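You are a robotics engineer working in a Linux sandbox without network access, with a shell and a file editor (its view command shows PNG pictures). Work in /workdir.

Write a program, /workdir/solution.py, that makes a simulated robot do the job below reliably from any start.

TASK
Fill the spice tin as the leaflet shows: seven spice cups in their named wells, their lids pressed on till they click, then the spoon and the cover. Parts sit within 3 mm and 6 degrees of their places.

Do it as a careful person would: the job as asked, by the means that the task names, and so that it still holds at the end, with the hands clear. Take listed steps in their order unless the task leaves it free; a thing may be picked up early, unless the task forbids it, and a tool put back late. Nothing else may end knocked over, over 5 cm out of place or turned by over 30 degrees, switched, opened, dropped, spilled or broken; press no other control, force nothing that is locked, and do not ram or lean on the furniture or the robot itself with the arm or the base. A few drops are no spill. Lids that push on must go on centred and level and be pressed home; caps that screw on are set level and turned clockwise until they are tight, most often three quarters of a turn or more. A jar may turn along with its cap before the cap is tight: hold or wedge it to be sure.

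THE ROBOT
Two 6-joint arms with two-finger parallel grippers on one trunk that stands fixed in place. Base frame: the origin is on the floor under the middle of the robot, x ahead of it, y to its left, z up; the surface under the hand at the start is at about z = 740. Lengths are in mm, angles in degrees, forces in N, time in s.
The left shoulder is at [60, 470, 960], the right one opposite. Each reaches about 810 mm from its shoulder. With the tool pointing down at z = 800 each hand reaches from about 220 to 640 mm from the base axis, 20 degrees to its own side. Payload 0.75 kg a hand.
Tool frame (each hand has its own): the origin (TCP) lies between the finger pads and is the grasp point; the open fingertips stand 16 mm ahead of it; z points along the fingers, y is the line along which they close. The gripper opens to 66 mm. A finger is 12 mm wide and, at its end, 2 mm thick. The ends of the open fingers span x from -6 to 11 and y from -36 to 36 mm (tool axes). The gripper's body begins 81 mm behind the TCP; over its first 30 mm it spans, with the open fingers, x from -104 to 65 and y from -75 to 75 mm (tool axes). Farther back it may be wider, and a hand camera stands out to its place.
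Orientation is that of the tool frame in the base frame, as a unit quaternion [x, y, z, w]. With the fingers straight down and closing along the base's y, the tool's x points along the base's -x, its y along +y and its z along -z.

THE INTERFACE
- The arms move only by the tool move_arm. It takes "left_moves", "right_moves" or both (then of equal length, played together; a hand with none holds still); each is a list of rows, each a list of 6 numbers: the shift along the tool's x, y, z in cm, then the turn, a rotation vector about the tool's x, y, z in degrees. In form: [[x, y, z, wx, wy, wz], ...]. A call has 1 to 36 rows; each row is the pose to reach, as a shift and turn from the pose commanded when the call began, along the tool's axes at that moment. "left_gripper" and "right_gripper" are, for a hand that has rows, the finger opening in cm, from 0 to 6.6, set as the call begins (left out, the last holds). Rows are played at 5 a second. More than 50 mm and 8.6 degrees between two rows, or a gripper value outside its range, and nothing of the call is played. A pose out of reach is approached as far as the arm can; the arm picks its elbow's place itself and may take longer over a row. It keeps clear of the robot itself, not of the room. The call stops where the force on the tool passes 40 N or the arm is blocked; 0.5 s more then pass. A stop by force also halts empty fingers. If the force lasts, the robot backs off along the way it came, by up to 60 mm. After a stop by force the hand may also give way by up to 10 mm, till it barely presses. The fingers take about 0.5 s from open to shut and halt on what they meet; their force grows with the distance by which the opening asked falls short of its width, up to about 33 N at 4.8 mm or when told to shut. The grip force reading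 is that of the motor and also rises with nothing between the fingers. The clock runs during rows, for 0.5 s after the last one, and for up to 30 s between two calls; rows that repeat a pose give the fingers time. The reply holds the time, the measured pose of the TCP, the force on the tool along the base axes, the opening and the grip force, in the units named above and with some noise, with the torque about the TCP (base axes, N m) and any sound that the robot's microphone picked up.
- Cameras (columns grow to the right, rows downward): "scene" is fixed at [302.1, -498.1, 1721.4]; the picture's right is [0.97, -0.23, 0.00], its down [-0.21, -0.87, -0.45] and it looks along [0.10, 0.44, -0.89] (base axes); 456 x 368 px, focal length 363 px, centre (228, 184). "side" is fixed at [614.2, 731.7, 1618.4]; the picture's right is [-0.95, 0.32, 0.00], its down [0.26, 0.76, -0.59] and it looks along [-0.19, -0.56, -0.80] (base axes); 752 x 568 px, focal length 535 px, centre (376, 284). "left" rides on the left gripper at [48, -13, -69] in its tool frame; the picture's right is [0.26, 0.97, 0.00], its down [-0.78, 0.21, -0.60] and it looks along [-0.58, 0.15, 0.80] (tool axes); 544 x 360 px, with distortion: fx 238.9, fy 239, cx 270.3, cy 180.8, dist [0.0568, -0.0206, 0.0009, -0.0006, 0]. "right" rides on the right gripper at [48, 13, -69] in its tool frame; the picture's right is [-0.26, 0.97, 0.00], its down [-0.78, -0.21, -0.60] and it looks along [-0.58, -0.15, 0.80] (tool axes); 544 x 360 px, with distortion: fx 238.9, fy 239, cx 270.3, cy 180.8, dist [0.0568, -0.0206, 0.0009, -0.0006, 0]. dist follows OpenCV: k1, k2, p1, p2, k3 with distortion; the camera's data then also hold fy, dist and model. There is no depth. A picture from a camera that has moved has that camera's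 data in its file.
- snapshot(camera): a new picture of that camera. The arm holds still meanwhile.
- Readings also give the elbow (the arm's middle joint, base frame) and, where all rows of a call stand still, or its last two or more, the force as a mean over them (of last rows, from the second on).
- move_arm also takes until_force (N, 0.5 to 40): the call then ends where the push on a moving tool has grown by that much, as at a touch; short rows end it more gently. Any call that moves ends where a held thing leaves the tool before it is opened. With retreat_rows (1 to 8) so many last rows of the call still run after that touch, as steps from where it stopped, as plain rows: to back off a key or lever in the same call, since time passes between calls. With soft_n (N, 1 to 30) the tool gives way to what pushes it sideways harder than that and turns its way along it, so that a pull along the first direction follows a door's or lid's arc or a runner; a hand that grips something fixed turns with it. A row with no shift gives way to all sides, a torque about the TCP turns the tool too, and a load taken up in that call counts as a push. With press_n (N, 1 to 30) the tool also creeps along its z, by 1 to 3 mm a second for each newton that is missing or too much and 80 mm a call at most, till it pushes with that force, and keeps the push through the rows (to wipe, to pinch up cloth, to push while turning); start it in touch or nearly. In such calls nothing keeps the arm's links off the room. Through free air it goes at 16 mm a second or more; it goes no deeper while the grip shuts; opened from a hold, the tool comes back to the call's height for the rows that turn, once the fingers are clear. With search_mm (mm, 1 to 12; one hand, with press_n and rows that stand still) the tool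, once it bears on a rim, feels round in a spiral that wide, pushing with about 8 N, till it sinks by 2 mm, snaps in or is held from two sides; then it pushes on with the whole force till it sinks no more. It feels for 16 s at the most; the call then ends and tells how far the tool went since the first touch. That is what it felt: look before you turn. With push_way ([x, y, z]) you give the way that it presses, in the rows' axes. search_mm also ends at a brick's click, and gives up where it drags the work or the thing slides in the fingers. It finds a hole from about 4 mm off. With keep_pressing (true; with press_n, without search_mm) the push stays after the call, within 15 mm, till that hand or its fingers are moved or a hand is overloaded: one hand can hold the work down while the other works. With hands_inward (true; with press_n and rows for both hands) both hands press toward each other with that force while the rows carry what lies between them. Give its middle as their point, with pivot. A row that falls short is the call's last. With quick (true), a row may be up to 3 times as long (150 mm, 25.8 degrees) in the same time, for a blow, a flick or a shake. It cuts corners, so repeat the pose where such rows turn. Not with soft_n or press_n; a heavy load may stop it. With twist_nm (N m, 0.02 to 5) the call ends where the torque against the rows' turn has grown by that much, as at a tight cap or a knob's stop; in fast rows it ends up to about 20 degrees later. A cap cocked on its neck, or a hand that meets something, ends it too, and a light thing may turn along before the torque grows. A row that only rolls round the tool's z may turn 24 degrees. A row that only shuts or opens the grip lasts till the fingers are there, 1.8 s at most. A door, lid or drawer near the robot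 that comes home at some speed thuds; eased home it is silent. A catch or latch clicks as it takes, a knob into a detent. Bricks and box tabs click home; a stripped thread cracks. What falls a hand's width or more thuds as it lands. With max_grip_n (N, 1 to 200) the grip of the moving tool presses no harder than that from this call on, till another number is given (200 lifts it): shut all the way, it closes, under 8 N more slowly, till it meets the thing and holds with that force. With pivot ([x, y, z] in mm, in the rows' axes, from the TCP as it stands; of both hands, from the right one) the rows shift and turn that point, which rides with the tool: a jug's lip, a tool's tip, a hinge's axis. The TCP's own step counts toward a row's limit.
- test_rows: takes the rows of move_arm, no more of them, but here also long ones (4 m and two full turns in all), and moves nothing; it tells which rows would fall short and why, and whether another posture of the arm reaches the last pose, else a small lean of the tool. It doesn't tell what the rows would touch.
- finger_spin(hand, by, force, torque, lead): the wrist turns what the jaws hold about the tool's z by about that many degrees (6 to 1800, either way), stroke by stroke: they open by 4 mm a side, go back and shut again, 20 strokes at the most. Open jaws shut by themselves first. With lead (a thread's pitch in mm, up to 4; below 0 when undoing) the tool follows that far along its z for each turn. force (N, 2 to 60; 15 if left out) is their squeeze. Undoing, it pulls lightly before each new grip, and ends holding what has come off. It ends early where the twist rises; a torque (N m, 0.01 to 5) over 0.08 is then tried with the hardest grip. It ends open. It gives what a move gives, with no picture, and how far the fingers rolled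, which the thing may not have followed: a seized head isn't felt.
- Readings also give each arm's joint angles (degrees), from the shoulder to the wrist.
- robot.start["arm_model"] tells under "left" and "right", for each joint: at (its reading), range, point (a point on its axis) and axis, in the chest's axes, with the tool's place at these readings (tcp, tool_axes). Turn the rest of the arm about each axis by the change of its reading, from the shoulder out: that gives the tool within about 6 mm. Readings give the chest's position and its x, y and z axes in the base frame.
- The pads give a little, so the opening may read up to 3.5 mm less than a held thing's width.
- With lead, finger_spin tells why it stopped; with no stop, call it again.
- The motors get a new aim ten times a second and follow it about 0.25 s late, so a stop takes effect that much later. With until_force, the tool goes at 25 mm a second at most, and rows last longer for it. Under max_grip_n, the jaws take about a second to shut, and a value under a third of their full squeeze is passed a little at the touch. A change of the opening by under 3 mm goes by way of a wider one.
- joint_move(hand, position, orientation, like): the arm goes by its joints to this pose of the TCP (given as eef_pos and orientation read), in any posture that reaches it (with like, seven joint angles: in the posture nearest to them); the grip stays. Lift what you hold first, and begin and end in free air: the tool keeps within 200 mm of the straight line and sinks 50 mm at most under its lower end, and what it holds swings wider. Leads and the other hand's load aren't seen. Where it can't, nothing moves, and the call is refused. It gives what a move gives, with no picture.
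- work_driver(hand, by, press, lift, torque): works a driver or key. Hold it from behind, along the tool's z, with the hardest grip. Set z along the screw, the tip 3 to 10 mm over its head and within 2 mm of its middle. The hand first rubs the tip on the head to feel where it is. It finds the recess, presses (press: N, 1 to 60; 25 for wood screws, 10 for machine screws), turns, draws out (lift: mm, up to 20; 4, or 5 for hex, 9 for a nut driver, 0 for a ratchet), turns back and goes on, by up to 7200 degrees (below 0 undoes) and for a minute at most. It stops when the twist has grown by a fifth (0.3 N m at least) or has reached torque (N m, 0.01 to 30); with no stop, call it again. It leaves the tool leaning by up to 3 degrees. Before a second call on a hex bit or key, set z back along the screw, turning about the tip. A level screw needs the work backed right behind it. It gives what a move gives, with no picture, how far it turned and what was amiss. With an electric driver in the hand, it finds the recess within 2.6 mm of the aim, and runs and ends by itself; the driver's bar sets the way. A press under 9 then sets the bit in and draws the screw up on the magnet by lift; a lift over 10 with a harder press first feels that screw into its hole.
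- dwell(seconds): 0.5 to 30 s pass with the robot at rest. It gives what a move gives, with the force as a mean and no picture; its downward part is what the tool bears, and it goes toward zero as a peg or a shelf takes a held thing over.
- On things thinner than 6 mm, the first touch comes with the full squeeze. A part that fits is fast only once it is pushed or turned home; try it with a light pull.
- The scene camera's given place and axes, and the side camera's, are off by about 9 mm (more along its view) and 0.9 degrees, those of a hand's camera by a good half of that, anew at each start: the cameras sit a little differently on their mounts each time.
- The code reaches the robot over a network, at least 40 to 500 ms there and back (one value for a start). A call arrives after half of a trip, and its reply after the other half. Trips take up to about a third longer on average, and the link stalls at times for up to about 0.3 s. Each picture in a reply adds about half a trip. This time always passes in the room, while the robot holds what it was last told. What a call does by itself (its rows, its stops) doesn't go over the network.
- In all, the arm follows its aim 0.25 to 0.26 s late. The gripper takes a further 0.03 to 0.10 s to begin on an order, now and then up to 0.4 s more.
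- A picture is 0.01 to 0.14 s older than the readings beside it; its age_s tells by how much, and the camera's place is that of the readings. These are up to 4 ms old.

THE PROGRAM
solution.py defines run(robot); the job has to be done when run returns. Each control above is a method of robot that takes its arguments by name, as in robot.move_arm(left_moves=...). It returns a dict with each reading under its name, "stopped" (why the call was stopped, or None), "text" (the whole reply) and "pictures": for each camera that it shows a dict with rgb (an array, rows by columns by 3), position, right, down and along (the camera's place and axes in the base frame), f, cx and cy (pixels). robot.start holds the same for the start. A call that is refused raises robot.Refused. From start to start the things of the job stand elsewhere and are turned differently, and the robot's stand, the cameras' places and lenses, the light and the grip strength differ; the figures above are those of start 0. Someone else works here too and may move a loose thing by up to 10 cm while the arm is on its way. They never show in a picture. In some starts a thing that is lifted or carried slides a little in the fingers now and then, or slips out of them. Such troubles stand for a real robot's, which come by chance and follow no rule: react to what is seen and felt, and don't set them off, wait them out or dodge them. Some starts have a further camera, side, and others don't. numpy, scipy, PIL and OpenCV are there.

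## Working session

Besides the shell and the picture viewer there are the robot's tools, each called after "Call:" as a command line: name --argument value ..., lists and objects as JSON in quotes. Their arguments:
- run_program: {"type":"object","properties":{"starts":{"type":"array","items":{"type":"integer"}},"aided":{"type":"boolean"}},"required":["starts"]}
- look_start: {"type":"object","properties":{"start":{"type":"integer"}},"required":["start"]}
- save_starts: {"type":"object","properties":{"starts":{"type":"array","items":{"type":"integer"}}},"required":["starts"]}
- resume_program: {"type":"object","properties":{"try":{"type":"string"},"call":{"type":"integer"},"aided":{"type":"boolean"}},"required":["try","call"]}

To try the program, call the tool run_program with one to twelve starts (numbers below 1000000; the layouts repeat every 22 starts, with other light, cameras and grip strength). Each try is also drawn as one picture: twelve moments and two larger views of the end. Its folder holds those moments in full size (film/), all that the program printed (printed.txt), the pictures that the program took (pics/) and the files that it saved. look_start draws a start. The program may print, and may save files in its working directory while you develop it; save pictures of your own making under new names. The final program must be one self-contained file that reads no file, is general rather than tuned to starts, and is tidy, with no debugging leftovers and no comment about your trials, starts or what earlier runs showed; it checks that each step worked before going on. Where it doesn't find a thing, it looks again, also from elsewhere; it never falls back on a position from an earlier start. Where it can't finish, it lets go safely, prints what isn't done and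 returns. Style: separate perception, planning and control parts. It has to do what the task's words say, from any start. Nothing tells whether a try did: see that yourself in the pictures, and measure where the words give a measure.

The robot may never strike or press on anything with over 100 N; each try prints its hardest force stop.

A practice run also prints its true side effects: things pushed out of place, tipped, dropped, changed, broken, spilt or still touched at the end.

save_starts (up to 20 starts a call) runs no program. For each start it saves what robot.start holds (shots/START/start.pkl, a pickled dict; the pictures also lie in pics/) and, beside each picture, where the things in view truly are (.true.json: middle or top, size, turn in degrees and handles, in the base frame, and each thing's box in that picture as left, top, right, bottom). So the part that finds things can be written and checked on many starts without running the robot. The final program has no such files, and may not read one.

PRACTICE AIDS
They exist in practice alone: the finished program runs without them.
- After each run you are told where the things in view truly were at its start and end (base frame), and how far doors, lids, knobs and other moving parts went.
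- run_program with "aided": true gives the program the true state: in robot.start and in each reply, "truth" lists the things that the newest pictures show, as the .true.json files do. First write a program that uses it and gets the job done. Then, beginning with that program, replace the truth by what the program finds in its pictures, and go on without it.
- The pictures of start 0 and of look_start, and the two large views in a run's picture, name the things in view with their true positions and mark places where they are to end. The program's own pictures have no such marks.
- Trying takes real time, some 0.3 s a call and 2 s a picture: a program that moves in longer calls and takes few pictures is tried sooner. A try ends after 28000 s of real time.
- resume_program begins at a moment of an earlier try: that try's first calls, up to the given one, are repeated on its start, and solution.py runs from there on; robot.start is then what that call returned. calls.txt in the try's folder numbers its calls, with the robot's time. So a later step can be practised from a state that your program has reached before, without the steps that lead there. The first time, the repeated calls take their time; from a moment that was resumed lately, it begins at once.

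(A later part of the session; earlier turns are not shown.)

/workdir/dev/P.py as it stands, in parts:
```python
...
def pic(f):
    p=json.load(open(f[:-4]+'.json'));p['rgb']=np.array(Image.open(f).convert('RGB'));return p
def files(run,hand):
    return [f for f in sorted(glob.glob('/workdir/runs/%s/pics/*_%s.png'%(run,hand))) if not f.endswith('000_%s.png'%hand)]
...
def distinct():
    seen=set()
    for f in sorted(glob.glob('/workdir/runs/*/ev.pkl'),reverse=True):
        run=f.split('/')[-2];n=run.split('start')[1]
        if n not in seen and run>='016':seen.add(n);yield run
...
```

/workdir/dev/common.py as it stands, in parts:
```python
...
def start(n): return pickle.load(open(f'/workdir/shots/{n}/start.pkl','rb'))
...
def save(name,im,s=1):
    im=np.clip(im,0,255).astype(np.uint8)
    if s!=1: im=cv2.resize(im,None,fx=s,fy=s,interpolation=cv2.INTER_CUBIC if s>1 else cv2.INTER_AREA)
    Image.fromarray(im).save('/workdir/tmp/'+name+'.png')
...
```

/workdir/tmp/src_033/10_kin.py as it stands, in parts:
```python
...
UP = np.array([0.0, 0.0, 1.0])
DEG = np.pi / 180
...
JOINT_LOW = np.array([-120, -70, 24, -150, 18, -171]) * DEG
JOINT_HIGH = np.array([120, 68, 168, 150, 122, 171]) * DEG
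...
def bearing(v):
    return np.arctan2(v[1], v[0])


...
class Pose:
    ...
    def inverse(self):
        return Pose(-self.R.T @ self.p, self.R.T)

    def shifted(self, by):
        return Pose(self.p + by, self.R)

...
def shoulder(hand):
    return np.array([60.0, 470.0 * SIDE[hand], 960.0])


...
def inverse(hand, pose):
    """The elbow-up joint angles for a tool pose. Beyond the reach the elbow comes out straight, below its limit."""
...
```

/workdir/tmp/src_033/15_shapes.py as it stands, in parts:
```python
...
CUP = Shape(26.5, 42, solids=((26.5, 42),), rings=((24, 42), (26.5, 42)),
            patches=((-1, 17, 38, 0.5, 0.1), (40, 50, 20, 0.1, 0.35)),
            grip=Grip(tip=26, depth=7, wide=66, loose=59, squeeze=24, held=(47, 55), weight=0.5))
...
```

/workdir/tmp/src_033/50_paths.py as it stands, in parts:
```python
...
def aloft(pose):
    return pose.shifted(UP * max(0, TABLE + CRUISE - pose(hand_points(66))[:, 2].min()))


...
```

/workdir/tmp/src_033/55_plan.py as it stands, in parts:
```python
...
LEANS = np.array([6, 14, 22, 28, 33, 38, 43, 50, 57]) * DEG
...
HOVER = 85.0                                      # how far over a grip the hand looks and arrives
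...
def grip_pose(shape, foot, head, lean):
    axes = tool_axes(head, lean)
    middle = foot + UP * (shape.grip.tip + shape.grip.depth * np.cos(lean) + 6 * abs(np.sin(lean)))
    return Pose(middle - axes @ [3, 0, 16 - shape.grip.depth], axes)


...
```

Call:
run_program --starts '[179,180,181,182,183,184,185,186]'

```text
start 179: the program ran to its end; ended at 654 s after 401 calls; force stops 0; side effects: none; picture: runs/034_start179/film.png
truly, at the start (base frame, mm): spice tin middle [432.0, 56.0, 760.0], turned -96.0 degrees; garam masala cup middle [411.0, 367.0, 761.0], turned 149.0 degrees; turmeric cup middle [525.0, 517.0, 761.0], turned -149.0 degrees; chilli cup middle [285.0, 265.0, 761.0], turned 150.0 degrees; cardamom cup middle [239.0, 384.0, 761.0], turned 103.0 degrees; mustard cup middle [323.0, 394.0, 761.0], turned 22.0 degrees; coriander cup middle [517.0, 402.0, 761.0], turned -82.0 degrees; mace cup middle [403.0, 501.0, 761.0], turned 156.0 degrees; spice spoon middle [335.0, -152.0, 774.0], turned -90.0 degrees; tin cover middle [485.0, -269.0, 787.0], turned -93.0 degrees; cup lid middle [249.0, 141.0, 751.0], turned -30.0 degrees; cup lid middle [251.0, 49.0, 751.0], turned -68.0 degrees; cup lid middle [242.0, -51.0, 751.0], turned -86.0 degrees; cup lid middle [263.0, -146.0, 751.0], turned -88.0 degrees; cup lid middle [259.0, -268.0, 751.0], turned 157.0 degrees; cup lid middle [246.0, -423.0, 751.0], turned 5.0 degrees
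truly, at the end (base frame, mm): spice tin middle [432.0, 56.0, 760.0], turned -96.0 degrees; garam masala cup middle [432.0, 55.0, 765.0], turned -179.0 degrees; turmeric cup middle [425.0, -13.0, 765.0], turned 153.0 degrees; chilli cup middle [488.0, 15.0, 765.0], turned -148.0 degrees; cardamom cup middle [494.0, 82.0, 765.0], turned -176.0 degrees; mustard cup middle [440.0, 123.0, 765.0], turned 31.0 degrees; coriander cup middle [378.0, 95.0, 765.0], turned -100.0 degrees; mace cup middle [370.0, 28.0, 765.0], turned 126.0 degrees; spice spoon middle [344.0, 64.0, 786.0], turned -96.0 degrees; tin cover middle [433.0, 56.0, 801.0], turned -99.0 degrees; cup lid middle [378.0, 95.0, 793.0], turned -1.0 degrees; cup lid middle [494.0, 82.0, 793.0], turned -2.0 degrees; cup lid middle [440.0, 123.0, 793.0], turned -46.0 degrees; cup lid middle [425.0, -13.0, 793.0], turned 176.0 degrees; cup lid middle [370.0, 28.0, 793.0], turned 122.0 degrees; cup lid middle [488.0, 15.0, 793.0], turned -56.0 degrees
The tin is filled and covered.

start 180: the program ran to its end; ended at 343 s after 183 calls; force stops 0; side effects: none; picture: runs/034_start180/film.png
truly, at the start (base frame, mm): spice tin middle [517.0, 71.0, 760.0], turned -93.0 degrees; garam masala cup middle [341.0, 250.0, 761.0], turned -91.0 degrees; turmeric cup middle [360.0, 447.0, 761.0], turned 180.0 degrees; chilli cup middle [353.0, 355.0, 761.0], turned 85.0 degrees; cardamom cup middle [277.0, 447.0, 761.0], turned 89.0 degrees; mustard cup middle [470.0, 516.0, 761.0], turned -178.0 degrees; coriander cup middle [721.0, 305.0, 761.0], turned 84.0 degrees; mace cup middle [642.0, 457.0, 761.0], turned -98.0 degrees; spice spoon middle [404.0, -106.0, 774.0], turned -99.0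 degrees; tin cover middle [500.0, -260.0, 787.0], turned -90.0 degrees; cup lid middle [468.0, 354.0, 751.0], turned 152.0 degrees; cup lid middle [343.0, 148.0, 751.0], turned 96.0 degrees; cup lid middle [246.0, 33.0, 751.0], turned -106.0 degrees; cup lid middle [326.0, -113.0, 751.0], turned -65.0 degrees; cup lid middle [330.0, -232.0, 751.0], turned -30.0 degrees; cup lid middle [329.0, -349.0, 751.0], turned -131.0 degrees
truly, at the end (base frame, mm): spice tin middle [517.0, 71.0, 760.0], turned -93.0 degrees; garam masala cup middle [517.0, 71.0, 765.0], turned -58.0 degrees; turmeric cup middle [512.0, 3.0, 765.0], turned -150.0 degrees; chilli cup middle [573.0, 34.0, 765.0], turned 132.0 degrees; cardamom cup middle [577.0, 101.0, 765.0], turned 170.0 degrees; mustard cup middle [470.0, 516.0, 761.0], turned -178.0 degrees; coriander cup middle [796.0, 291.0, 761.0], turned 84.0 degrees; mace cup middle [456.0, 40.0, 765.0], turned -163.0 degrees; spice spoon middle [404.0, -106.0, 774.0], turned -99.0 degrees; tin cover middle [500.0, -260.0, 787.0], turned -90.0 degrees; cup lid middle [468.0, 354.0, 751.0], turned 152.0 degrees; cup lid middle [343.0, 148.0, 751.0], turned 96.0 degrees; cup lid middle [246.0, 33.0, 751.0], turned -106.0 degrees; cup lid middle [326.0, -113.0, 751.0], turned -65.0 degrees; cup lid middle [330.0, -232.0, 751.0], turned -30.0 degrees; cup lid middle [329.0, -349.0, 751.0], turned -131.0 degrees
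Setback: the coriander cup is not where it was.
Giving up: the coriander cup or its place is out of reach.
Not done: the coriander cup is not in its well; the mustard cup is not in its well; the garam masala cup has no lid on; the cardamom cup has no lid on; the chilli cup has no lid on; the turmeric cup has no lid on; the mace cup has no lid on; the coriander cup has no lid on; the mustard cup has no lid on; the spoon is not in its socket; the cover is not on

start 181: the program ran to its end; ended at 776 s after 484 calls; force stops 0; side effects: none; picture: runs/034_start181/film.png
truly, at the start (base frame, mm): spice tin middle [571.0, 12.0, 760.0], turned -178.0 degrees; garam masala cup middle [707.0, 450.0, 761.0], turned -18.0 degrees; turmeric cup middle [397.0, 486.0, 761.0], turned 107.0 degrees; chilli cup middle [397.0, 115.0, 761.0], turned 178.0 degrees; cardamom cup middle [617.0, 447.0, 761.0], turned 27.0 degrees; mustard cup middle [416.0, 275.0, 761.0], turned 8.0 degrees; coriander cup middle [309.0, 230.0, 761.0], turned -151.0 degrees; mace cup middle [503.0, 380.0, 761.0], turned -48.0 degrees; spice spoon middle [433.0, -193.0, 774.0], turned -92.0 degrees; tin cover middle [604.0, -308.0, 787.0], turned -88.0 degrees; cup lid middle [406.0, 372.0, 751.0], turned 59.0 degrees; cup lid middle [380.0, 2.0, 751.0], turned 81.0 degrees; cup lid middle [355.0, -89.0, 751.0], turned -15.0 degrees; cup lid middle [315.0, -187.0, 751.0], turned -23.0 degrees; cup lid middle [324.0, -470.0, 751.0], turned 124.0 degrees; cup lid middle [367.0, -362.0, 751.0], turned -141.0 degrees
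truly, at the end (base frame, mm): spice tin middle [481.0, -25.0, 760.0], turned -174.0 degrees; garam masala cup middle [480.0, -25.0, 765.0], turned -48.0 degrees; turmeric cup middle [412.0, -32.0, 765.0], turned 124.0 degrees; chilli cup middle [453.0, -87.0, 765.0], turned 163.0 degrees; cardamom cup middle [521.0, -80.0, 765.0], turned -33.0 degrees; mustard cup middle [549.0, -17.0, 765.0], turned -55.0 degrees; coriander cup middle [509.0, 36.0, 765.0], turned -74.0 degrees; mace cup middle [441.0, 30.0, 765.0], turned -55.0 degrees; spice spoon middle [471.0, 64.0, 786.0], turned 5.0 degrees; tin cover middle [481.0, -24.0, 801.0], turned -70.0 degrees; cup lid middle [549.0, -17.0, 793.0], turned 86.0 degrees; cup lid middle [441.0, 30.0, 793.0], turned 100.0 degrees; cup lid middle [509.0, 36.0, 793.0], turned 13.0 degrees; cup lid middle [453.0, -87.0, 793.0], turned -81.0 degrees; cup lid middle [480.0, -25.0, 793.0], turned 104.0 degrees; cup lid middle [521.0, -80.0, 793.0], turned -180.0 degrees
The tin is filled and covered.

start 182: the program ran to its end; ended at 677 s after 409 calls; force stops 0; side effects: none; picture: runs/034_start182/film.png
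truly, at the start (base frame, mm): spice tin middle [470.0, 150.0, 760.0], turned -93.0 degrees; garam masala cup middle [537.0, 324.0, 761.0], turned -1.0 degrees; turmeric cup middle [354.0, 435.0, 761.0], turned -90.0 degrees; chilli cup middle [619.0, 453.0, 761.0], turned -129.0 degrees; cardamom cup middle [261.0, 320.0, 761.0], turned 90.0 degrees; mustard cup middle [413.0, 564.0, 761.0], turned 57.0 degrees; coriander cup middle [586.0, 579.0, 761.0], turned -39.0 degrees; mace cup middle [262.0, 429.0, 761.0], turned -124.0 degrees; spice spoon middle [347.0, -65.0, 774.0], turned -73.0 degrees; tin cover middle [548.0, -240.0, 787.0], turned 90.0 degrees; cup lid middle [292.0, 231.0, 751.0], turned -78.0 degrees; cup lid middle [246.0, 126.0, 751.0], turned -85.0 degrees; cup lid middle [251.0, 25.0, 751.0], turned -80.0 degrees; cup lid middle [370.0, -149.0, 751.0], turned 31.0 degrees; cup lid middle [247.0, -123.0, 751.0], turned 65.0 degrees; cup lid middle [300.0, -240.0, 751.0], turned -87.0 degrees
truly, at the end (base frame, mm): spice tin middle [470.0, 150.0, 760.0], turned -93.0 degrees; garam masala cup middle [469.0, 150.0, 765.0], turned -17.0 degrees; turmeric cup middle [466.0, 82.0, 765.0], turned -100.0 degrees; chilli cup middle [526.0, 113.0, 765.0], turned -152.0 degrees; cardamom cup middle [531.0, 181.0, 765.0], turned 145.0 degrees; mustard cup middle [472.0, 218.0, 765.0], turned 29.0 degrees; coriander cup middle [414.0, 187.0, 765.0], turned -97.0 degrees; mace cup middle [410.0, 119.0, 765.0], turned -128.0 degrees; spice spoon middle [381.0, 155.0, 786.0], turned -93.0 degrees; tin cover middle [470.0, 151.0, 801.0], turned 84.0 degrees; cup lid middle [531.0, 181.0, 793.0], turned -8.0 degrees; cup lid middle [469.0, 150.0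, 793.0], turned 7.0 degrees; cup lid middle [526.0, 113.0, 793.0], turned -7.0 degrees; cup lid middle [414.0, 187.0, 793.0], turned -4.0 degrees; cup lid middle [472.0, 218.0, 793.0], turned 107.0 degrees; cup lid middle [410.0, 119.0, 793.0], turned -132.0 degrees
The tin is filled and covered.

start 183: the program ran to its end; ended at 615 s after 408 calls; force stops 0; side effects: none; picture: runs/034_start183/film.png
truly, at the start (base frame, mm): spice tin middle [438.0, 40.0, 760.0], turned -90.0 degrees; garam masala cup middle [271.0, 349.0, 761.0], turned 134.0 degrees; turmeric cup middle [608.0, 425.0, 761.0], turned 95.0 degrees; chilli cup middle [234.0, 200.0, 761.0], turned -130.0 degrees; cardamom cup middle [418.0, 368.0, 761.0], turned -107.0 degrees; mustard cup middle [679.0, 322.0, 761.0], turned 26.0 degrees; coriander cup middle [546.0, 222.0, 761.0], turned -130.0 degrees; mace cup middle [470.0, 475.0, 761.0], turned -128.0 degrees; spice spoon middle [360.0, -118.0, 774.0], turned -85.0 degrees; tin cover middle [450.0, -260.0, 787.0], turned -90.0 degrees; cup lid middle [324.0, 226.0, 751.0], turned 170.0 degrees; cup lid middle [241.0, 61.0, 751.0], turned -77.0 degrees; cup lid middle [242.0, -58.0, 751.0], turned 41.0 degrees; cup lid middle [260.0, -140.0, 751.0], turned -90.0 degrees; cup lid middle [276.0, -276.0, 751.0], turned -92.0 degrees; cup lid middle [476.0, -460.0, 751.0], turned -119.0 degrees
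truly, at the end (base frame, mm): spice tin middle [439.0, 39.0, 760.0], turned -90.0 degrees; garam masala cup middle [439.0, 38.0, 765.0], turned -174.0 degrees; turmeric cup middle [440.0, -29.0, 765.0], turned 35.0 degrees; chilli cup middle [499.0, 5.0, 765.0], turned -47.0 degrees; cardamom cup middle [499.0, 73.0, 765.0], turned -104.0 degrees; mustard cup middle [440.0, 106.0, 765.0], turned -23.0 degrees; coriander cup middle [380.0, 72.0, 765.0], turned -149.0 degrees; mace cup middle [381.0, 4.0, 765.0], turned -154.0 degrees; spice spoon middle [350.0, 38.0, 786.0], turned -90.0 degrees; tin cover middle [439.0, 39.0, 801.0], turned -101.0 degrees; cup lid middle [499.0, 73.0, 793.0], turned -135.0 degrees; cup lid middle [380.0, 72.0, 793.0], turned -56.0 degrees; cup lid middle [440.0, 106.0, 793.0], turned 82.0 degrees; cup lid middle [381.0, 4.0, 793.0], turned 163.0 degrees; cup lid middle [440.0, -29.0, 793.0], turned -121.0 degrees; cup lid middle [499.0, 5.0, 793.0], turned -121.0 degrees
The tin is filled and covered.

start 184: the program ran to its end; ended at 784 s after 469 calls; force stops 0; side effects: none; picture: runs/034_start184/film.png
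truly, at the start (base frame, mm): spice tin middle [579.0, 106.0, 760.0], turned -92.0 degrees; garam masala cup middle [687.0, 379.0, 761.0], turned -156.0 degrees; turmeric cup middle [435.0, 328.0, 761.0], turned -107.0 degrees; chilli cup middle [641.0, 292.0, 761.0], turned -11.0 degrees; cardamom cup middle [587.0, 609.0, 761.0], turned 115.0 degrees; mustard cup middle [374.0, 518.0, 761.0], turned 34.0 degrees; coriander cup middle [325.0, 322.0, 761.0], turned -53.0 degrees; mace cup middle [482.0, 435.0, 761.0], turned -138.0 degrees; spice spoon middle [438.0, -79.0, 774.0], turned -74.0 degrees; tin cover middle [571.0, -323.0, 787.0], turned -68.0 degrees; cup lid middle [327.0, 217.0, 751.0], turned -79.0 degrees; cup lid middle [353.0, 99.0, 751.0], turned -51.0 degrees; cup lid middle [348.0, -35.0, 751.0], turned -78.0 degrees; cup lid middle [543.0, -68.0, 751.0], turned -56.0 degrees; cup lid middle [340.0, -245.0, 751.0], turned -72.0 degrees; cup lid middle [358.0, -341.0, 751.0], turned 158.0 degrees
truly, at the end (base frame, mm): spice tin middle [575.0, 90.0, 760.0], turned -93.0 degrees; garam masala cup middle [575.0, 89.0, 765.0], turned 176.0 degrees; turmeric cup middle [572.0, 22.0, 765.0], turned -85.0 degrees; chilli cup middle [633.0, 53.0, 765.0], turned -7.0 degrees; cardamom cup middle [635.0, 121.0, 765.0], turned 81.0 degrees; mustard cup middle [579.0, 157.0, 765.0], turned 19.0 degrees; coriander cup middle [519.0, 126.0, 765.0], turned -19.0 degrees; mace cup middle [515.0, 58.0, 765.0], turned -119.0 degrees; spice spoon middle [486.0, 94.0, 786.0], turned -92.0 degrees; tin cover middle [576.0, 91.0, 801.0], turned -66.0 degrees; cup lid middle [575.0, 89.0, 793.0], turned -18.0 degrees; cup lid middle [579.0, 157.0, 793.0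], turned 5.0 degrees; cup lid middle [519.0, 126.0, 793.0], turned -55.0 degrees; cup lid middle [635.0, 121.0, 793.0], turned 45.0 degrees; cup lid middle [572.0, 22.0, 793.0], turned -109.0 degrees; cup lid middle [515.0, 58.0, 793.0], turned 130.0 degrees
The tin is filled and covered.

start 185: the program ran to its end; ended at 814 s after 493 calls; force stops 0; side effects: none; picture: runs/034_start185/film.png
truly, at the start (base frame, mm): spice tin middle [608.0, 149.0, 760.0], turned -87.0 degrees; garam masala cup middle [408.0, 272.0, 761.0], turned -105.0 degrees; turmeric cup middle [515.0, 648.0, 761.0], turned -120.0 degrees; chilli cup middle [442.0, 352.0, 761.0], turned -106.0 degrees; cardamom cup middle [750.0, 434.0, 761.0], turned -8.0 degrees; mustard cup middle [398.0, 549.0, 761.0], turned -123.0 degrees; coriander cup middle [677.0, 347.0, 761.0], turned 107.0 degrees; mace cup middle [487.0, 514.0, 761.0], turned 165.0 degrees; spice spoon middle [488.0, -20.0, 774.0], turned -90.0 degrees; tin cover middle [623.0, -181.0, 787.0], turned -83.0 degrees; cup lid middle [660.0, 513.0, 751.0], turned 152.0 degrees; cup lid middle [408.0, 134.0, 751.0], turned 161.0 degrees; cup lid middle [409.0, 35.0, 751.0], turned -101.0 degrees; cup lid middle [414.0, -45.0, 751.0], turned -85.0 degrees; cup lid middle [415.0, -147.0, 751.0], turned -108.0 degrees; cup lid middle [411.0, -241.0, 751.0], turned -126.0 degrees
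truly, at the end (base frame, mm): spice tin middle [504.0, 125.0, 760.0], turned -89.0 degrees; garam masala cup middle [505.0, 124.0, 765.0], turned -61.0 degrees; turmeric cup middle [505.0, 56.0, 765.0], turned -135.0 degrees; chilli cup middle [565.0, 92.0, 765.0], turned -77.0 degrees; cardamom cup middle [563.0, 159.0, 765.0], turned -50.0 degrees; mustard cup middle [503.0, 193.0, 765.0], turned -144.0 degrees; coriander cup middle [445.0, 158.0, 765.0], turned 69.0 degrees; mace cup middle [445.0, 90.0, 765.0], turned 157.0 degrees; spice spoon middle [416.0, 123.0, 786.0], turned -90.0 degrees; tin cover middle [505.0, 126.0, 801.0], turned -87.0 degrees; cup lid middle [445.0, 90.0, 793.0], turned 111.0 degrees; cup lid middle [503.0, 193.0, 793.0], turned -152.0 degrees; cup lid middle [445.0, 158.0, 793.0], turned -76.0 degrees; cup lid middle [505.0, 124.0, 793.0], turned -55.0 degrees; cup lid middle [563.0, 159.0, 793.0], turned -86.0 degrees; cup lid middle [505.0, 56.0, 793.0], turned -98.0 degrees
The tin is filled and covered.

start 186: the program ran to its end; ended at 838 s after 494 calls; force stops 0; side effects: none; picture: runs/034_start186/film.png
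truly, at the start (base frame, mm): spice tin middle [500.0, -36.0, 760.0], turned 177.0 degrees; garam masala cup middle [274.0, 458.0, 761.0], turned 82.0 degrees; turmeric cup middle [443.0, 447.0, 761.0], turned 20.0 degrees; chilli cup middle [311.0, 156.0, 761.0], turned -6.0 degrees; cardamom cup middle [709.0, 337.0, 761.0], turned -97.0 degrees; mustard cup middle [244.0, 296.0, 761.0], turned 107.0 degrees; coriander cup middle [493.0, 166.0, 761.0], turned -61.0 degrees; mace cup middle [352.0, 363.0, 761.0], turned 42.0 degrees; spice spoon middle [405.0, -203.0, 774.0], turned -97.0 degrees; tin cover middle [526.0, -427.0, 787.0], turned 17.0 degrees; cup lid middle [324.0, -266.0, 751.0], turned -130.0 degrees; cup lid middle [251.0, 23.0, 751.0], turned 169.0 degrees; cup lid middle [294.0, -128.0, 751.0], turned 85.0 degrees; cup lid middle [324.0, -357.0, 751.0], turned 26.0 degrees; cup lid middle [232.0, -288.0, 751.0], turned 158.0 degrees; cup lid middle [228.0, -398.0, 751.0], turned -60.0 degrees
truly, at the end (base frame, mm): spice tin middle [503.0, -33.0, 760.0], turned 177.0 degrees; garam masala cup middle [504.0, -33.0, 765.0], turned 121.0 degrees; turmeric cup middle [434.0, -30.0, 765.0], turned 25.0 degrees; chilli cup middle [467.0, -89.0, 765.0], turned -86.0 degrees; cardamom cup middle [534.0, -93.0, 765.0], turned 138.0 degrees; mustard cup middle [571.0, -36.0, 765.0], turned 98.0 degrees; coriander cup middle [541.0, 25.0, 765.0], turned -4.0 degrees; mace cup middle [472.0, 27.0, 765.0], turned 51.0 degrees; spice spoon middle [507.0, 56.0, 786.0], turned 178.0 degrees; tin cover middle [503.0, -33.0, 801.0], turned 27.0 degrees; cup lid middle [504.0, -33.0, 793.0], turned -159.0 degrees; cup lid middle [541.0, 25.0, 793.0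], turned -131.0 degrees; cup lid middle [467.0, -89.0, 793.0], turned 32.0 degrees; cup lid middle [434.0, -30.0, 793.0], turned -2.0 degrees; cup lid middle [472.0, 27.0, 793.0], turned 66.0 degrees; cup lid middle [571.0, -36.0, 793.0], turned -153.0 degrees
Setback: the chilli cup is not where it was.
Setback: the move stopped: stopped in row 9 (left hand): the held thing left the tool; the commanded pose is now the measured one.
The tin is filled and covered.
```

View /workdir/runs/034_start180/film.png

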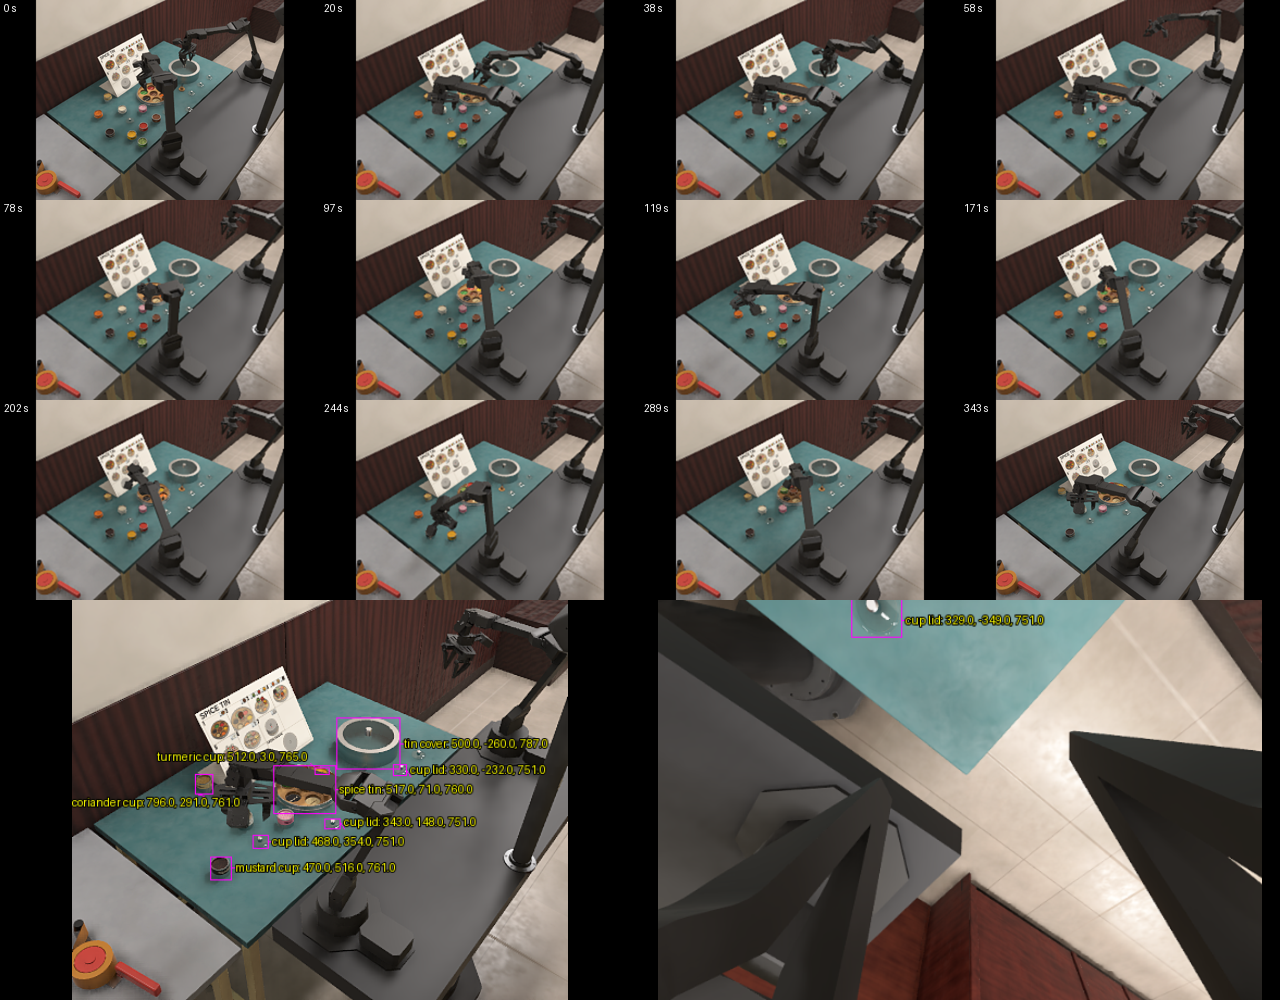

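```bash
cd /workdir; cat src/10_kin.py; cat src/65_scout.py; cat dev/P.py; tail -22 runs/034_start180/calls.txt
```

```text
# ======================================================================================================================
# Geometry and the arm's kinematics
# ======================================================================================================================

HANDS = ("left", "right")
SIDE = {"left": 1.0, "right": -1.0}
UP = np.array([0.0, 0.0, 1.0])
DEG = np.pi / 180
TABLE = 740.0

UPPER_ARM, UPPER_ARM_BEND, FOREARM, HAND_LENGTH = 305.84, 11.22 * DEG, 300.0, 199.75
JOINT_LOW = np.array([-120, -70, 24, -150, 18, -171]) * DEG
JOINT_HIGH = np.array([120, 68, 168, 150, 122, 171]) * DEG
STIFFNESS = np.array([43.0, 265.0, 227.0, 10.4, 37.0, 10.4]) * 1000      # N mm per radian


def rot_y(a):
    c, s = np.cos(a), np.sin(a)
    return np.array([[c, 0, s], [0, 1, 0], [-s, 0, c]])


def rot_z(a):
    c, s = np.cos(a), np.sin(a)
    return np.array([[c, -s, 0], [s, c, 0], [0, 0, 1]])


def rot(vector):
    return cv2.Rodrigues(np.asarray(vector, float))[0]


def rot_vector(matrix):
    return Rotation.from_matrix(matrix).as_rotvec()


def wrap(angle, period=2 * np.pi):
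    return (angle + period / 2) % period - period / 2


def norm(v):
    return np.linalg.norm(v, axis=-1)


def unit(v):
    return v / np.maximum(norm(v), 1e-9)[..., None]


def bearing(v):
    return np.arctan2(v[1], v[0])


def heading(angle):
    return np.array([np.cos(angle), np.sin(angle), 0.0])


def ring(count):
    """Level unit vectors, evenly spread round a circle."""
    a = (np.arange(count) + 0.3) * 2 * np.pi / count
    return np.column_stack([np.cos(a), np.sin(a), np.zeros(count)])


def at_height(point, height):
    return np.array([point[0], point[1], TABLE + height])


class Pose:
    """A place p with axes R. `a @ b` chains two poses, and `a(points)` carries points out of a's frame."""

    def __init__(self, p=(0, 0, 0), R=np.eye(3)):
        self.p, self.R = np.asarray(p, float), R

    def __matmul__(self, other):
        return Pose(self.p + self.R @ other.p, self.R @ other.R)

    def __call__(self, points):
        return np.asarray(points, float) @ self.R.T + self.p

    def inverse(self):
        return Pose(-self.R.T @ self.p, self.R.T)

    def shifted(self, by):
        return Pose(self.p + by, self.R)

    def nudged(self, x):
        """The pose after a shift x[:3] and a turn x[3:], both in its own axes."""
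        return self @ Pose(x[:3], rot(x[3:]))

    def step_to(self, other):
        """The nudge that leads to the other pose."""
        return np.r_[self.R.T @ (other.p - self.p), rot_vector(self.R.T @ other.R)]


def levelled(pose):
    return Pose(at_height(pose.p, 0), rot_z(bearing(pose.R[:, 0])))


def tilt_of(pose):
    return np.arccos(min(pose.R[2, 2], 1))


def shoulder(hand):
    return np.array([60.0, 470.0 * SIDE[hand], 960.0])


def tool_axes(head, lean):
    """The fingers close along a level line and lean by `lean` toward the bearing `head`, the camera's side."""
    along = np.sin(lean) * heading(head) - np.cos(lean) * UP
    back = np.cos(lean) * heading(head) + np.sin(lean) * UP
    return np.column_stack([back, np.cross(along, back), along])


def forward(hand, q):
    sign = -SIDE[hand]
    waist = rot_z(sign * q[0])
    forearm = waist @ rot_y(q[1] + q[2])
    tool = forearm @ rot_z(sign * q[3]) @ rot_y(q[4]) @ rot_z(sign * q[5])
    elbow = shoulder(hand) + waist @ rot_y(q[1] + UPPER_ARM_BEND)[:, 2] * UPPER_ARM
    return Pose(elbow + forearm[:, 2] * FOREARM + tool[:, 2] * HAND_LENGTH, tool)


def inverse(hand, pose):
    """The elbow-up joint angles for a tool pose. Beyond the reach the elbow comes out straight, below its limit."""
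    sign = -SIDE[hand]
    wrist = pose.p - pose.R[:, 2] * HAND_LENGTH - shoulder(hand)
    cos_bend = np.clip((wrist @ wrist - UPPER_ARM ** 2 - FOREARM ** 2) / (2 * UPPER_ARM * FOREARM), -1, 1)
    bend = np.arccos(cos_bend)
    lift = np.arctan2(norm(wrist[:2]), wrist[2]) - np.arctan2(FOREARM * np.sin(bend), UPPER_ARM + FOREARM * cos_bend)
    m = (rot_z(bearing(wrist)) @ rot_y(lift + bend)).T @ pose.R
    return np.array([sign * bearing(wrist), lift - UPPER_ARM_BEND, bend + UPPER_ARM_BEND,
                     sign * np.arctan2(m[1, 2], m[0, 2]), np.arccos(np.clip(m[2, 2], -1, 1)),
                     sign * np.arctan2(m[2, 1], -m[2, 0])])


def in_range(q):
    return bool(np.all(q > JOINT_LOW) and np.all(q < JOINT_HIGH))


def jacobian(hand, q, point=(0, 0, 0)):
    """How a point that rides with the tool moves with each joint."""
    return slopes(lambda angles: forward(hand, angles)(point), q)


def eased(steps):
    """Shares of a way, up to 1, that start and end gently and lie about 1 / steps apart at the most."""
    count = int(steps) + 1
    speed = np.minimum(np.minimum(np.arange(1, count + 3), np.arange(count + 2, 0, -1)), 3) if count > 1 else [1]
    return np.cumsum(speed) / np.sum(speed)


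def slopes(function, x):
    """The Jacobian of a function, by small differences."""
    here = function(x)
    return np.column_stack([(function(x + e * 1e-5) - here) / 1e-5 for e in np.eye(len(x))])


# ======================================================================================================================
# Control: looking about
# ======================================================================================================================

class Rig:
    """The two arms. One works at a time, while the other rests out of its way."""

    def __init__(self, robot):
        self.arms = {hand: Arm(robot, hand) for hand in HANDS}
        self.arm = self.arms["left"]

    def rest(self):
        self.arm.get_in_step()
        self.arm.travel(rest_pose(self.arm.hand), opening=66)

    def use(self, hand):
        if hand != self.arm.hand:
            self.rest()
            self.arm = self.arms[hand]
        self.arm.get_in_step()
        return self.arm


class Scout:
    """Carries the hand cameras over the table and keeps the world up to date."""

    def __init__(self, rig, world):
        self.rig, self.world = rig, world
        self.last_view = {}

    def look_from(self, hand, pose):
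        arm = self.rig.use(hand)
        arm.travel(pose, opening=66)
        self.last_view[hand] = arm.look()
        return self.last_view[hand]

    def seek_tin(self, hand):
        """Looks from one place after another. Yields each view that shows the tin, and its fit."""
        for y, x in itertools.product((60, -40, 160), (450, 380, 520)):
            pose = swung(hand, np.array([x, y + SIDE[hand] * 110, 1010.0]), 15 * DEG, 35 * DEG)
            if reachable(hand, pose):
                view = self.look_from(hand, pose)
                fit = find_tin(view, [x + 70, y], 280)
                if fit:
                    yield view, fit

    def calibrate_arm(self, hand):
        """Calibrates an arm by views of the tin. Gives the tin's pose and those views."""
        for count, (view, fit) in zip((7, 8, 10), self.seek_tin(hand)):
            views = [view] + [self.look_from(hand, pose) for pose in calibration_poses(view, fit.pose.p, count)]
            tin, agreeing = calibrate(views, [fit] + [find_tin(v, fit.pose.p, 150) for v in views[1:]])
            if agreeing >= 6:
                return tin, refreshed(views)
        raise Setback("the %s camera does not show the tin plainly" % hand)

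    def survey(self, hand, centre, points, earlier, count, height):
        """Views of those of the points that lie within a hand's range."""
        points = points[norm((points - shoulder(hand))[:, :2]) < 780] + 20 * UP
        if not len(points):
            return []
        poses = survey_poses(self.last_view[hand], centre, points, earlier, count, height)
        return [self.look_from(hand, pose) for pose in poses]

    def survey_side(self, hand, centre, earlier, height):
        points = centre + np.array([[x, SIDE[hand] * y, 0] for x in range(-290, 330, 36) for y in range(0, 600, 40)])
        return self.survey(hand, centre, points, earlier, 9, height)

    def get_bearings(self):
        """Calibrates both arms and looks for the parts. Tells whether all were found."""
        world, tins, table_tints, views = self.world, {}, {}, []
        for hand in reversed(HANDS):
            tins[hand], own = self.calibrate_arm(hand)
            table_tints[hand] = tint_at(own, tins[hand].p + ring(60) * 145)
            views += own + self.survey_side(hand, tins[hand].p, own, 260)
        world.tin = levelled(match_waists({hand: arm.calibration for hand, arm in self.rig.arms.items()}, tins))
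        world.take_stock(refreshed(views), table_tints)
        for hand, height in (("left", 210), ("right", 210), ("right", 300), ("left", 300)):
            if world.missing():
                views += self.survey_side(hand, world.tin.p, views, height)
                world.take_stock(views, table_tints)
        return not world.missing()

    def find_tin_again(self):
        world = self.world
        for hand in sorted(HANDS, key=lambda hand: hand != self.rig.arm.hand):
            views = self.survey(hand, world.tin.p, plan_grid(world.tin.p, 180, 30.0).reshape(-1, 3), [], 3, 220)
            fits = [fit for fit in (track_tin(view, world.tin, world.filled, view.free) for view in views) if fit]
            if fits:
                world.tin = levelled(max(fits, key=lambda fit: fit.support * fit.seen).pose)
                return
        raise Impasse("the tin is not to be found")

    def find_again(self, thing):
        """Looks for a thing ever farther from where it was last known to be."""
        world, views = self.world, []
        near, far = sorted(HANDS, key=lambda hand: norm(thing.foot - shoulder(hand)))
        for hand, reach, count, height in ((near, 120, 3, 190), (far, 200, 3, 230), (near, 700, 8, 260),
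                                           (far, 700, 8, 260)):
            points = plan_grid(thing.foot, reach, 30.0).reshape(-1, 3)
            points = points[[world.table.from_edge(point) > -40 for point in points]]
            views += self.survey(hand, world.tin.p, points, views, count, height)
            if world.locate(thing, views):
                return
        raise Impasse("the %s is not to be found" % thing)

    def measure_bowl(self, spoon):
        """Finds which way the spoon faces in its stand."""
        hands = sorted(HANDS, key=lambda hand: norm(spoon.foot - shoulder(hand)))
        hand, pose = overhead_pose({hand: self.rig.arms[hand].calibration.mount for hand in hands}, spoon.foot)
        if hand is None:
            raise Impasse("the spoon is out of reach")
        view = self.look_from(hand, pose)
        foot = self.world.sighting(spoon, view, 125)
        if foot is None:
            self.find_again(spoon)
        else:
            spoon.foot, spoon.facing = foot, bowl_bearing(view, foot) if norm(foot - spoon.foot) < 20 else None
from S import *
import json,os
from PIL import Image
def pic(f):
    p=json.load(open(f[:-4]+'.json'));p['rgb']=np.array(Image.open(f).convert('RGB'));return p
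def files(run,hand):
    return [f for f in sorted(glob.glob('/workdir/runs/%s/pics/*_%s.png'%(run,hand))) if not f.endswith('000_%s.png'%hand)]
def view(f,C=None,opening=66):
    hand='left' if 'left' in f.split('/')[-1] else 'right'
    return View(pic(f),C or Calibration(hand),opening)
def distinct():
    seen=set()
    for f in sorted(glob.glob('/workdir/runs/*/ev.pkl'),reverse=True):
        run=f.split('/')[-2];n=run.split('start')[1]
        if n not in seen and run>='016':seen.add(n);yield run
def degrade(p,gain=1,blur=0,sheen=0):
    p=dict(p);im=p['rgb'].astype(np.float32)
    if sheen:im=(im**2.2+sheen**2.2)**(1/2.2)
    if blur:im=cv2.GaussianBlur(im**2.2,(0,0),blur)**(1/2.2)
    p['rgb']=np.clip(im*gain,0,254).round().astype(np.uint8);return p
def lview(L,i,C=None,**k):
    l=L.pics[i];p=dict(l['pic']);p['rgb']=cv2.imdecode(np.frombuffer(p['rgb'],np.uint8),1);v=View(degrade(p,**k) if k else p,C or L.C[l['hand']],l['opening']);v.truth=l['truth'];v.idx=i;v.hand=l['hand'];return v
def calsets(L):
    out=[];cur=None
    for e in L.ev:
        if e['name']=='find_tin':
            i=e['args'][0][1]
            if e['args'][2]==280:cur=[i];out.append(cur)
            else:cur.append(i)
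    return [c for c in out if len(c)>3]
def tin_of(L):return next(L.events('take_stock'))['world'].tin
def stocks(which=None,all=False,**kw):
    for k,o in enumerate(pickle.load(open('/workdir/tmp/stock.pkl','rb'))):
        if which is None or o['n'] in which:
            L=Log(o['run']);C={h:Calibration(h,o['err'][h]) for h in HANDS}
            o['L'],o['C'],o['k']=L,C,k;o['tin']=Pose(*o['tin'])
            yield o,[lview(L,i,C[L.pics[i]['hand']],**kw) for i in (o['idx'] if all else o['idx'][:o['first']])]
162 281.6 s move_arm
163 282.9 s move_arm
164 288.7 s move_arm
165 288.8 s snapshot
166 290.2 s move_arm
167 291.6 s move_arm
168 293.0 s move_arm
169 294.1 s move_arm
170 295.1 s move_arm
171 297.3 s move_arm
172 298.2 s move_arm
173 298.3 s snapshot
174 302.0 s move_arm
175 302.0 s snapshot
176 303.7 s move_arm
177 303.7 s snapshot
178 304.8 s move_arm
179 305.5 s move_arm
180 307.5 s move_arm
181 309.0 s move_arm
182 309.1 s snapshot
183 343.1 s move_arm
```

```bash
cd /workdir/dev; ls ../runs/034_start180/pics | grep png | tr '\n' ' '; python - <<'E'
from P import *
F=files('034_start180','left')[-3:]
save('a180',np.hstack([pic(f)['rgb'] for f in F])) if False else Image.fromarray(np.hstack([pic(f)['rgb'] for f in F])).save('/workdir/tmp/a180.png')
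for lean in LEANS:
    foot=np.array([796,291,740.]);row=[]
    for sw in (0,6,12,18,24,30,-12,-18):
        head=bearing(foot-shoulder('left'))-sw*DEG
        pose=grip_pose(CUP,foot,head,lean)
        q=np.array([inverse('left',pose),inverse('left',aloft(pose.shifted(UP*HOVER)))])
        slack=np.minimum(q-JOINT_LOW,JOINT_HIGH-q).min(0)/DEG
        row.append('%d:%s'%(sw,'ok' if slack.min()>0 else 'j%d %.0f'%(slack.argmin(),slack.min())))
    print(round(lean/DEG),row, np.round(q/DEG))
E
```

```text
000_left.png 000_right.png 000_scene.png 000_side.png 007_right.png 009_right.png 012_right.png 014_right.png 017_right.png 019_right.png 022_right.png 025_right.png 028_right.png 030_right.png 032_right.png 035_right.png 037_right.png 040_right.png 042_right.png 044_right.png 047_right.png 051_left.png 054_left.png 056_left.png 059_left.png 061_left.png 064_left.png 067_left.png 069_left.png 072_left.png 074_left.png 076_left.png 079_left.png 081_left.png 083_left.png 086_left.png 088_left.png 091_left.png 094_left.png 096_left.png 104_left.png 115_left.png 117_left.png 119_left.png 129_left.png 137_left.png 140_left.png 142_left.png 150_left.png 158_left.png 161_left.png 163_left.png 171_left.png 181_left.png 184_left.png 186_left.png 195_left.png 203_left.png 205_left.png 207_left.png 213_left.png 6 ['0:j2 -13', '6:j2 -13', '12:j2 -13', '18:j2 -13', '24:j2 -13', '30:j2 -13', '-12:j2 -13', '-18:j2 -13'] [[  14.   77.   11.   -2.   86. -161.]
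 [  14.   70.   11.   -2.   93. -162.]]
14 ['0:j2 -13', '6:j2 -13', '12:j2 -13', '18:j2 -13', '24:j2 -13', '30:j2 -13', '-12:j2 -13', '-18:j2 -13'] [[  15.   77.   11.   -5.   78. -160.]
 [  15.   71.   11.   -5.   85. -161.]]
22 ['0:j2 -13', '6:j2 -13', '12:j2 -13', '18:j2 -13', '24:j2 -13', '30:j2 -13', '-12:j2 -13', '-18:j2 -13'] [[  16.   78.   11.   -8.   70. -159.]
 [  16.   71.   11.   -8.   77. -160.]]
28 ['0:j2 -13', '6:j2 -13', '12:j2 -13', '18:j2 -13', '24:j2 -13', '30:j2 -13', '-12:j2 -13', '-18:j2 -13'] [[  16.   79.   11.  -11.   64. -157.]
 [  16.   72.   11.  -10.   71. -158.]]
33 ['0:j2 -13', '6:j2 -13', '12:j2 -13', '18:j2 -13', '24:j2 -13', '30:j2 -13', '-12:j2 -13', '-18:j2 -13'] [[  17.   80.   11.  -13.   58. -155.]
 [  17.   72.   11.  -12.   66. -157.]]
38 ['0:j1 -13', '6:j1 -13', '12:j1 -13', '18:j2 -13', '24:j2 -13', '30:j2 -13', '-12:j1 -13', '-18:j2 -13'] [[  17.   81.   11.  -16.   53. -153.]
 [  17.   73.   11.  -15.   61. -155.]]
43 ['0:j1 -14', '6:j1 -14', '12:j1 -14', '18:j1 -14', '24:j1 -14', '30:j1 -14', '-12:j1 -14', '-18:j1 -14'] [[  18.   82.   11.  -20.   48. -150.]
 [  18.   74.   11.  -18.   55. -153.]]
50 ['0:j5 -9', '6:j1 -7', '12:j1 -10', '18:j1 -16', '24:j1 -16', '30:j1 -16', '-12:j1 -10', '-18:j1 -16'] [[  18.   84.   11.  -27.   41. -144.]
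 [  18.   76.   11.  -23.   48. -149.]]
57 ['0:j5 -9', '6:j4 -5', '12:j1 -5', '18:j1 -8', '24:j1 -15', '30:j1 -18', '-12:j1 -5', '-18:j1 -8'] [[  19.   76.   31.  -49.   26. -121.]
 [  19.   64.   35.  -38.   32. -133.]]
```

View /workdir/tmp/a180.png

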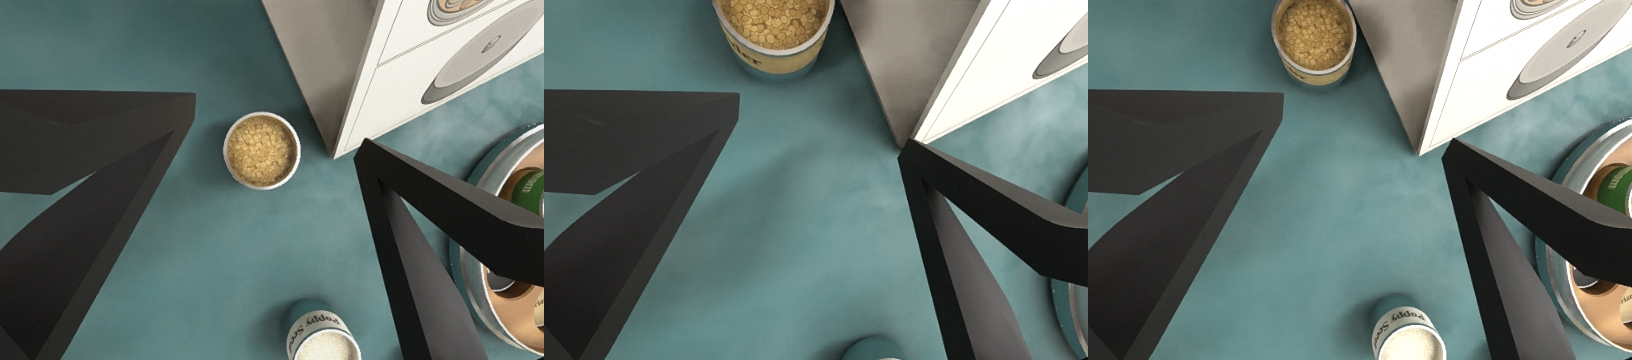

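```bash
cd /workdir/dev; cat h.py | head -90; python - <<'E'
from P import *
s=start(0)
for j in s['arm_model']['left'] if isinstance(s['arm_model']['left'],list) else s['arm_model']['left'].items():print(j)
print(sorted((int(r.split('start')[1])%22,r) for r in distinct()))
E
```

```text
import pickle,time,traceback
np.set_printoptions(precision=1,suppress=True,linewidth=250)
EV=[];PICS=[];ST=dict(t=0,call=0,depth=0,truth=[]);TR=open('trace.txt','w',buffering=1)
def say(*a):print('%4d %4d'%(ST['t'],ST['call']),' '*ST['depth'],*a,file=TR)
def short(x):
    n=type(x).__name__
    if n=='View':return 'v%s'%getattr(x,'idx','?')
    if n=='Fit':return 'fit(%s t%.1f s%.2f/%.2f)'%(x.pose.p,tilt_of(x.pose)/DEG,x.support,x.seen)
    if n=='Pose':return str(x.p)
    if n=='Thing':return '%s%s'%(x.name,x.foot)
    if n=='Leg':return 'leg(%s c%.0f l%.0f h%.0f>%.0f %s)'%(x.hand,x.cost,x.lean/DEG,x.pick_head/DEG,x.put_head/DEG,'tin' if x.place.in_tin else x.place.foot) if x.hand else 'noleg'
    if n=='Shape':return plain(x)[1] or '?'
    if isinstance(x,np.ndarray):return str(x) if x.size<4 else ''
    if isinstance(x,(float,np.floating)):return '%.2f'%x
    if isinstance(x,(str,int,bool,np.generic)) or x is None:return str(x)
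    return ''
def watch(owner,name,enter=False,quiet=False):
    f=owner[name] if isinstance(owner,dict) else getattr(owner,name)
    def g(*a,**k):
        e=dict(name=name,args=plain(a),kw=plain(k),t=ST['t'],call=ST['call'],pic=len(PICS)-1);EV.append(e);s=' '.join(filter(None,map(short,a)))
        if enter:
            j=ST['job'];e.update(world=plain(j.world),hold=plain(j.hold),hand=j.arm.hand,arms={h:dict(errors=A.calibration.errors,aim=A.aim,bias=A.bias.copy(),in_step=A.in_step) for h,A in j.rig.arms.items()})
            say(name.upper(),s);ST['depth']+=1
        try:r=f(*a,**k)
        except Exception as x:say('!!',name,repr(x));raise
        finally:ST['depth']-=enter
        e['out']=plain(r)
        if not enter and not quiet:say(name,s,'->',short(r),*([a[0].pose.p,'F',a[0].force,'w',a[0].opening] if owner is Arm else []))
        elif enter and r is not None:say('=',short(r))
        return r
    if isinstance(owner,dict):owner[name]=g
    else:setattr(owner,name,g)
class Proxy:
    def __init__(s,r):s.r=r;s.start=r.start;s.Refused=r.Refused
    def __getattr__(s,n):
        def g(**k):
            r=getattr(s.r,n)(**k);ST['t']=r.get('time',ST['t']);ST['call']+=1;ST['reply']=r
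            if r.get('heard') or r.get('stopped'):say('**',r.get('heard'),r.get('stopped'))
            return r
        return g
_look=Arm.look
def look(a):
    v=_look(a);r=ST['reply'];v.idx=len(PICS);p=dict(r['pictures'][a.hand]);p['rgb']=cv2.imencode('.png',p['rgb'],[16,1])[1].tobytes();T=r.get('truth') or []
    PICS.append(dict(hand=a.hand,pic=p,opening=a.opening,truth=T,t=ST['t']));t=min(T,key=lambda t:norm(t['centre']-a.pose.p),default=None)
    say('look v%d'%v.idx,a.hand,a.pose.p,'w',a.opening,*([t['name'],t['centre'],'tilt',t['tilt']] if t else []));return v
Arm.look=look
for n in 'fit_part track_tin find_tin fit_held bowl_bearing socket_is_filled'.split():watch(globals(),n)
for n in 'settle lower press set_fingers drag'.split():watch(Arm,n)
for n in 'bring close_in grasp tow put check recover set_aside'.split():watch(Job,n,True)
for n in 'calibrate_arm find_again find_tin_again measure_bowl'.split():watch(Scout,n,True)
watch(World,'take_stock',True)
_fc=World.follow_changes
def fc(w,v):
    b=[t.foot for t in w.things];r=_fc(w,v)
    for t,f in zip(w.things,b):
        if t.foot is not f:say('MOVED',t.name,f,t.foot)
    return r
World.follow_changes=fc
_init=Job.__init__
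def init(j,r):_init(j,r);ST['job']=j
Job.__init__=init
_run=run
def run(robot):
    try:_run(Proxy(robot))
    except Exception:say(traceback.format_exc());print(traceback.format_exc()[-400:])
    finally:pickle.dump(dict(ev=EV,pics=PICS,errors={h:a.calibration.errors for h,a in ST['job'].rig.arms.items()}),open('ev.pkl','wb'))
('at', [50.61, 10.14, 0.0, 76.43, -0.05, 94.66, 50.34])
('range', [[-175.0, 175.0], [-104.0, 70.0], [0.0, 0.0], [2.0, 178.0], [-175.0, 175.0], [-105.0, 126.0], [-175.0, 175.0]])
('point', [[60.0, 470.0, -48.0], [60.0, 470.0, 0.0], [60.0, 470.0, 0.0], [130.7, 383.9, 284.8], [257.4, 229.6, 296.8], [320.7, 152.4, 302.8], [319.4, 154.2, 198.1]])
('axis', [[0.0, 0.0, -1.0], [0.7729, 0.6345, 0.0], [0.0, 0.0, 0.0], [0.7729, 0.6345, 0.0], [-0.6334, 0.7715, -0.0599], [0.7729, 0.6346, 0.0008], [0.013, -0.017, 0.9998]])
('slides', [False, False, False, False, False, False, False])
('tcp', [318.2, 155.8, 103.1])
('tool_axes', [[-0.9999, 0.0038, 0.0122], [0.004, 0.9998, 0.017], [-0.0122, 0.017, -0.9998]])
[(0, '019_start154'), (0, '020_start0'), (0, '032_start1056'), (1, '019_start155'), (1, '023_start1'), (1, '033_start1035'), (2, '017_start2'), (3, '019_start157'), (3, '024_start3'), (3, '033_start1103'), (4, '020_start4'), (5, '017_start5'), (5, '033_start159'), (6, '020_start6'), (7, '019_start139'), (7, '020_start7'), (8, '017_start8'), (9, '022_start9'), (9, '033_start1087'), (10, '017_start10'), (11, '018_start121'), (11, '020_start11'), (11, '032_start1023'), (12, '018_start122'), (12, '020_start12'), (12, '032_start1068'), (13, '018_start123'), (13, '023_start13'), (14, '018_start124'), (14, '024_start14'), (15, '033_start147'), (16, '019_start148'), (16, '023_start16'), (17, '032_start1117'), (17, '033_start1007'), (17, '033_start127'), (18, '017_start18'),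 (18, '032_start1008'), (18, '032_start1074'), (19, '018_start129'), (19, '023_start19'), (20, '019_start152'), (20, '024_start20'), (21, '019_start153'), (21, '024_start21')]
```

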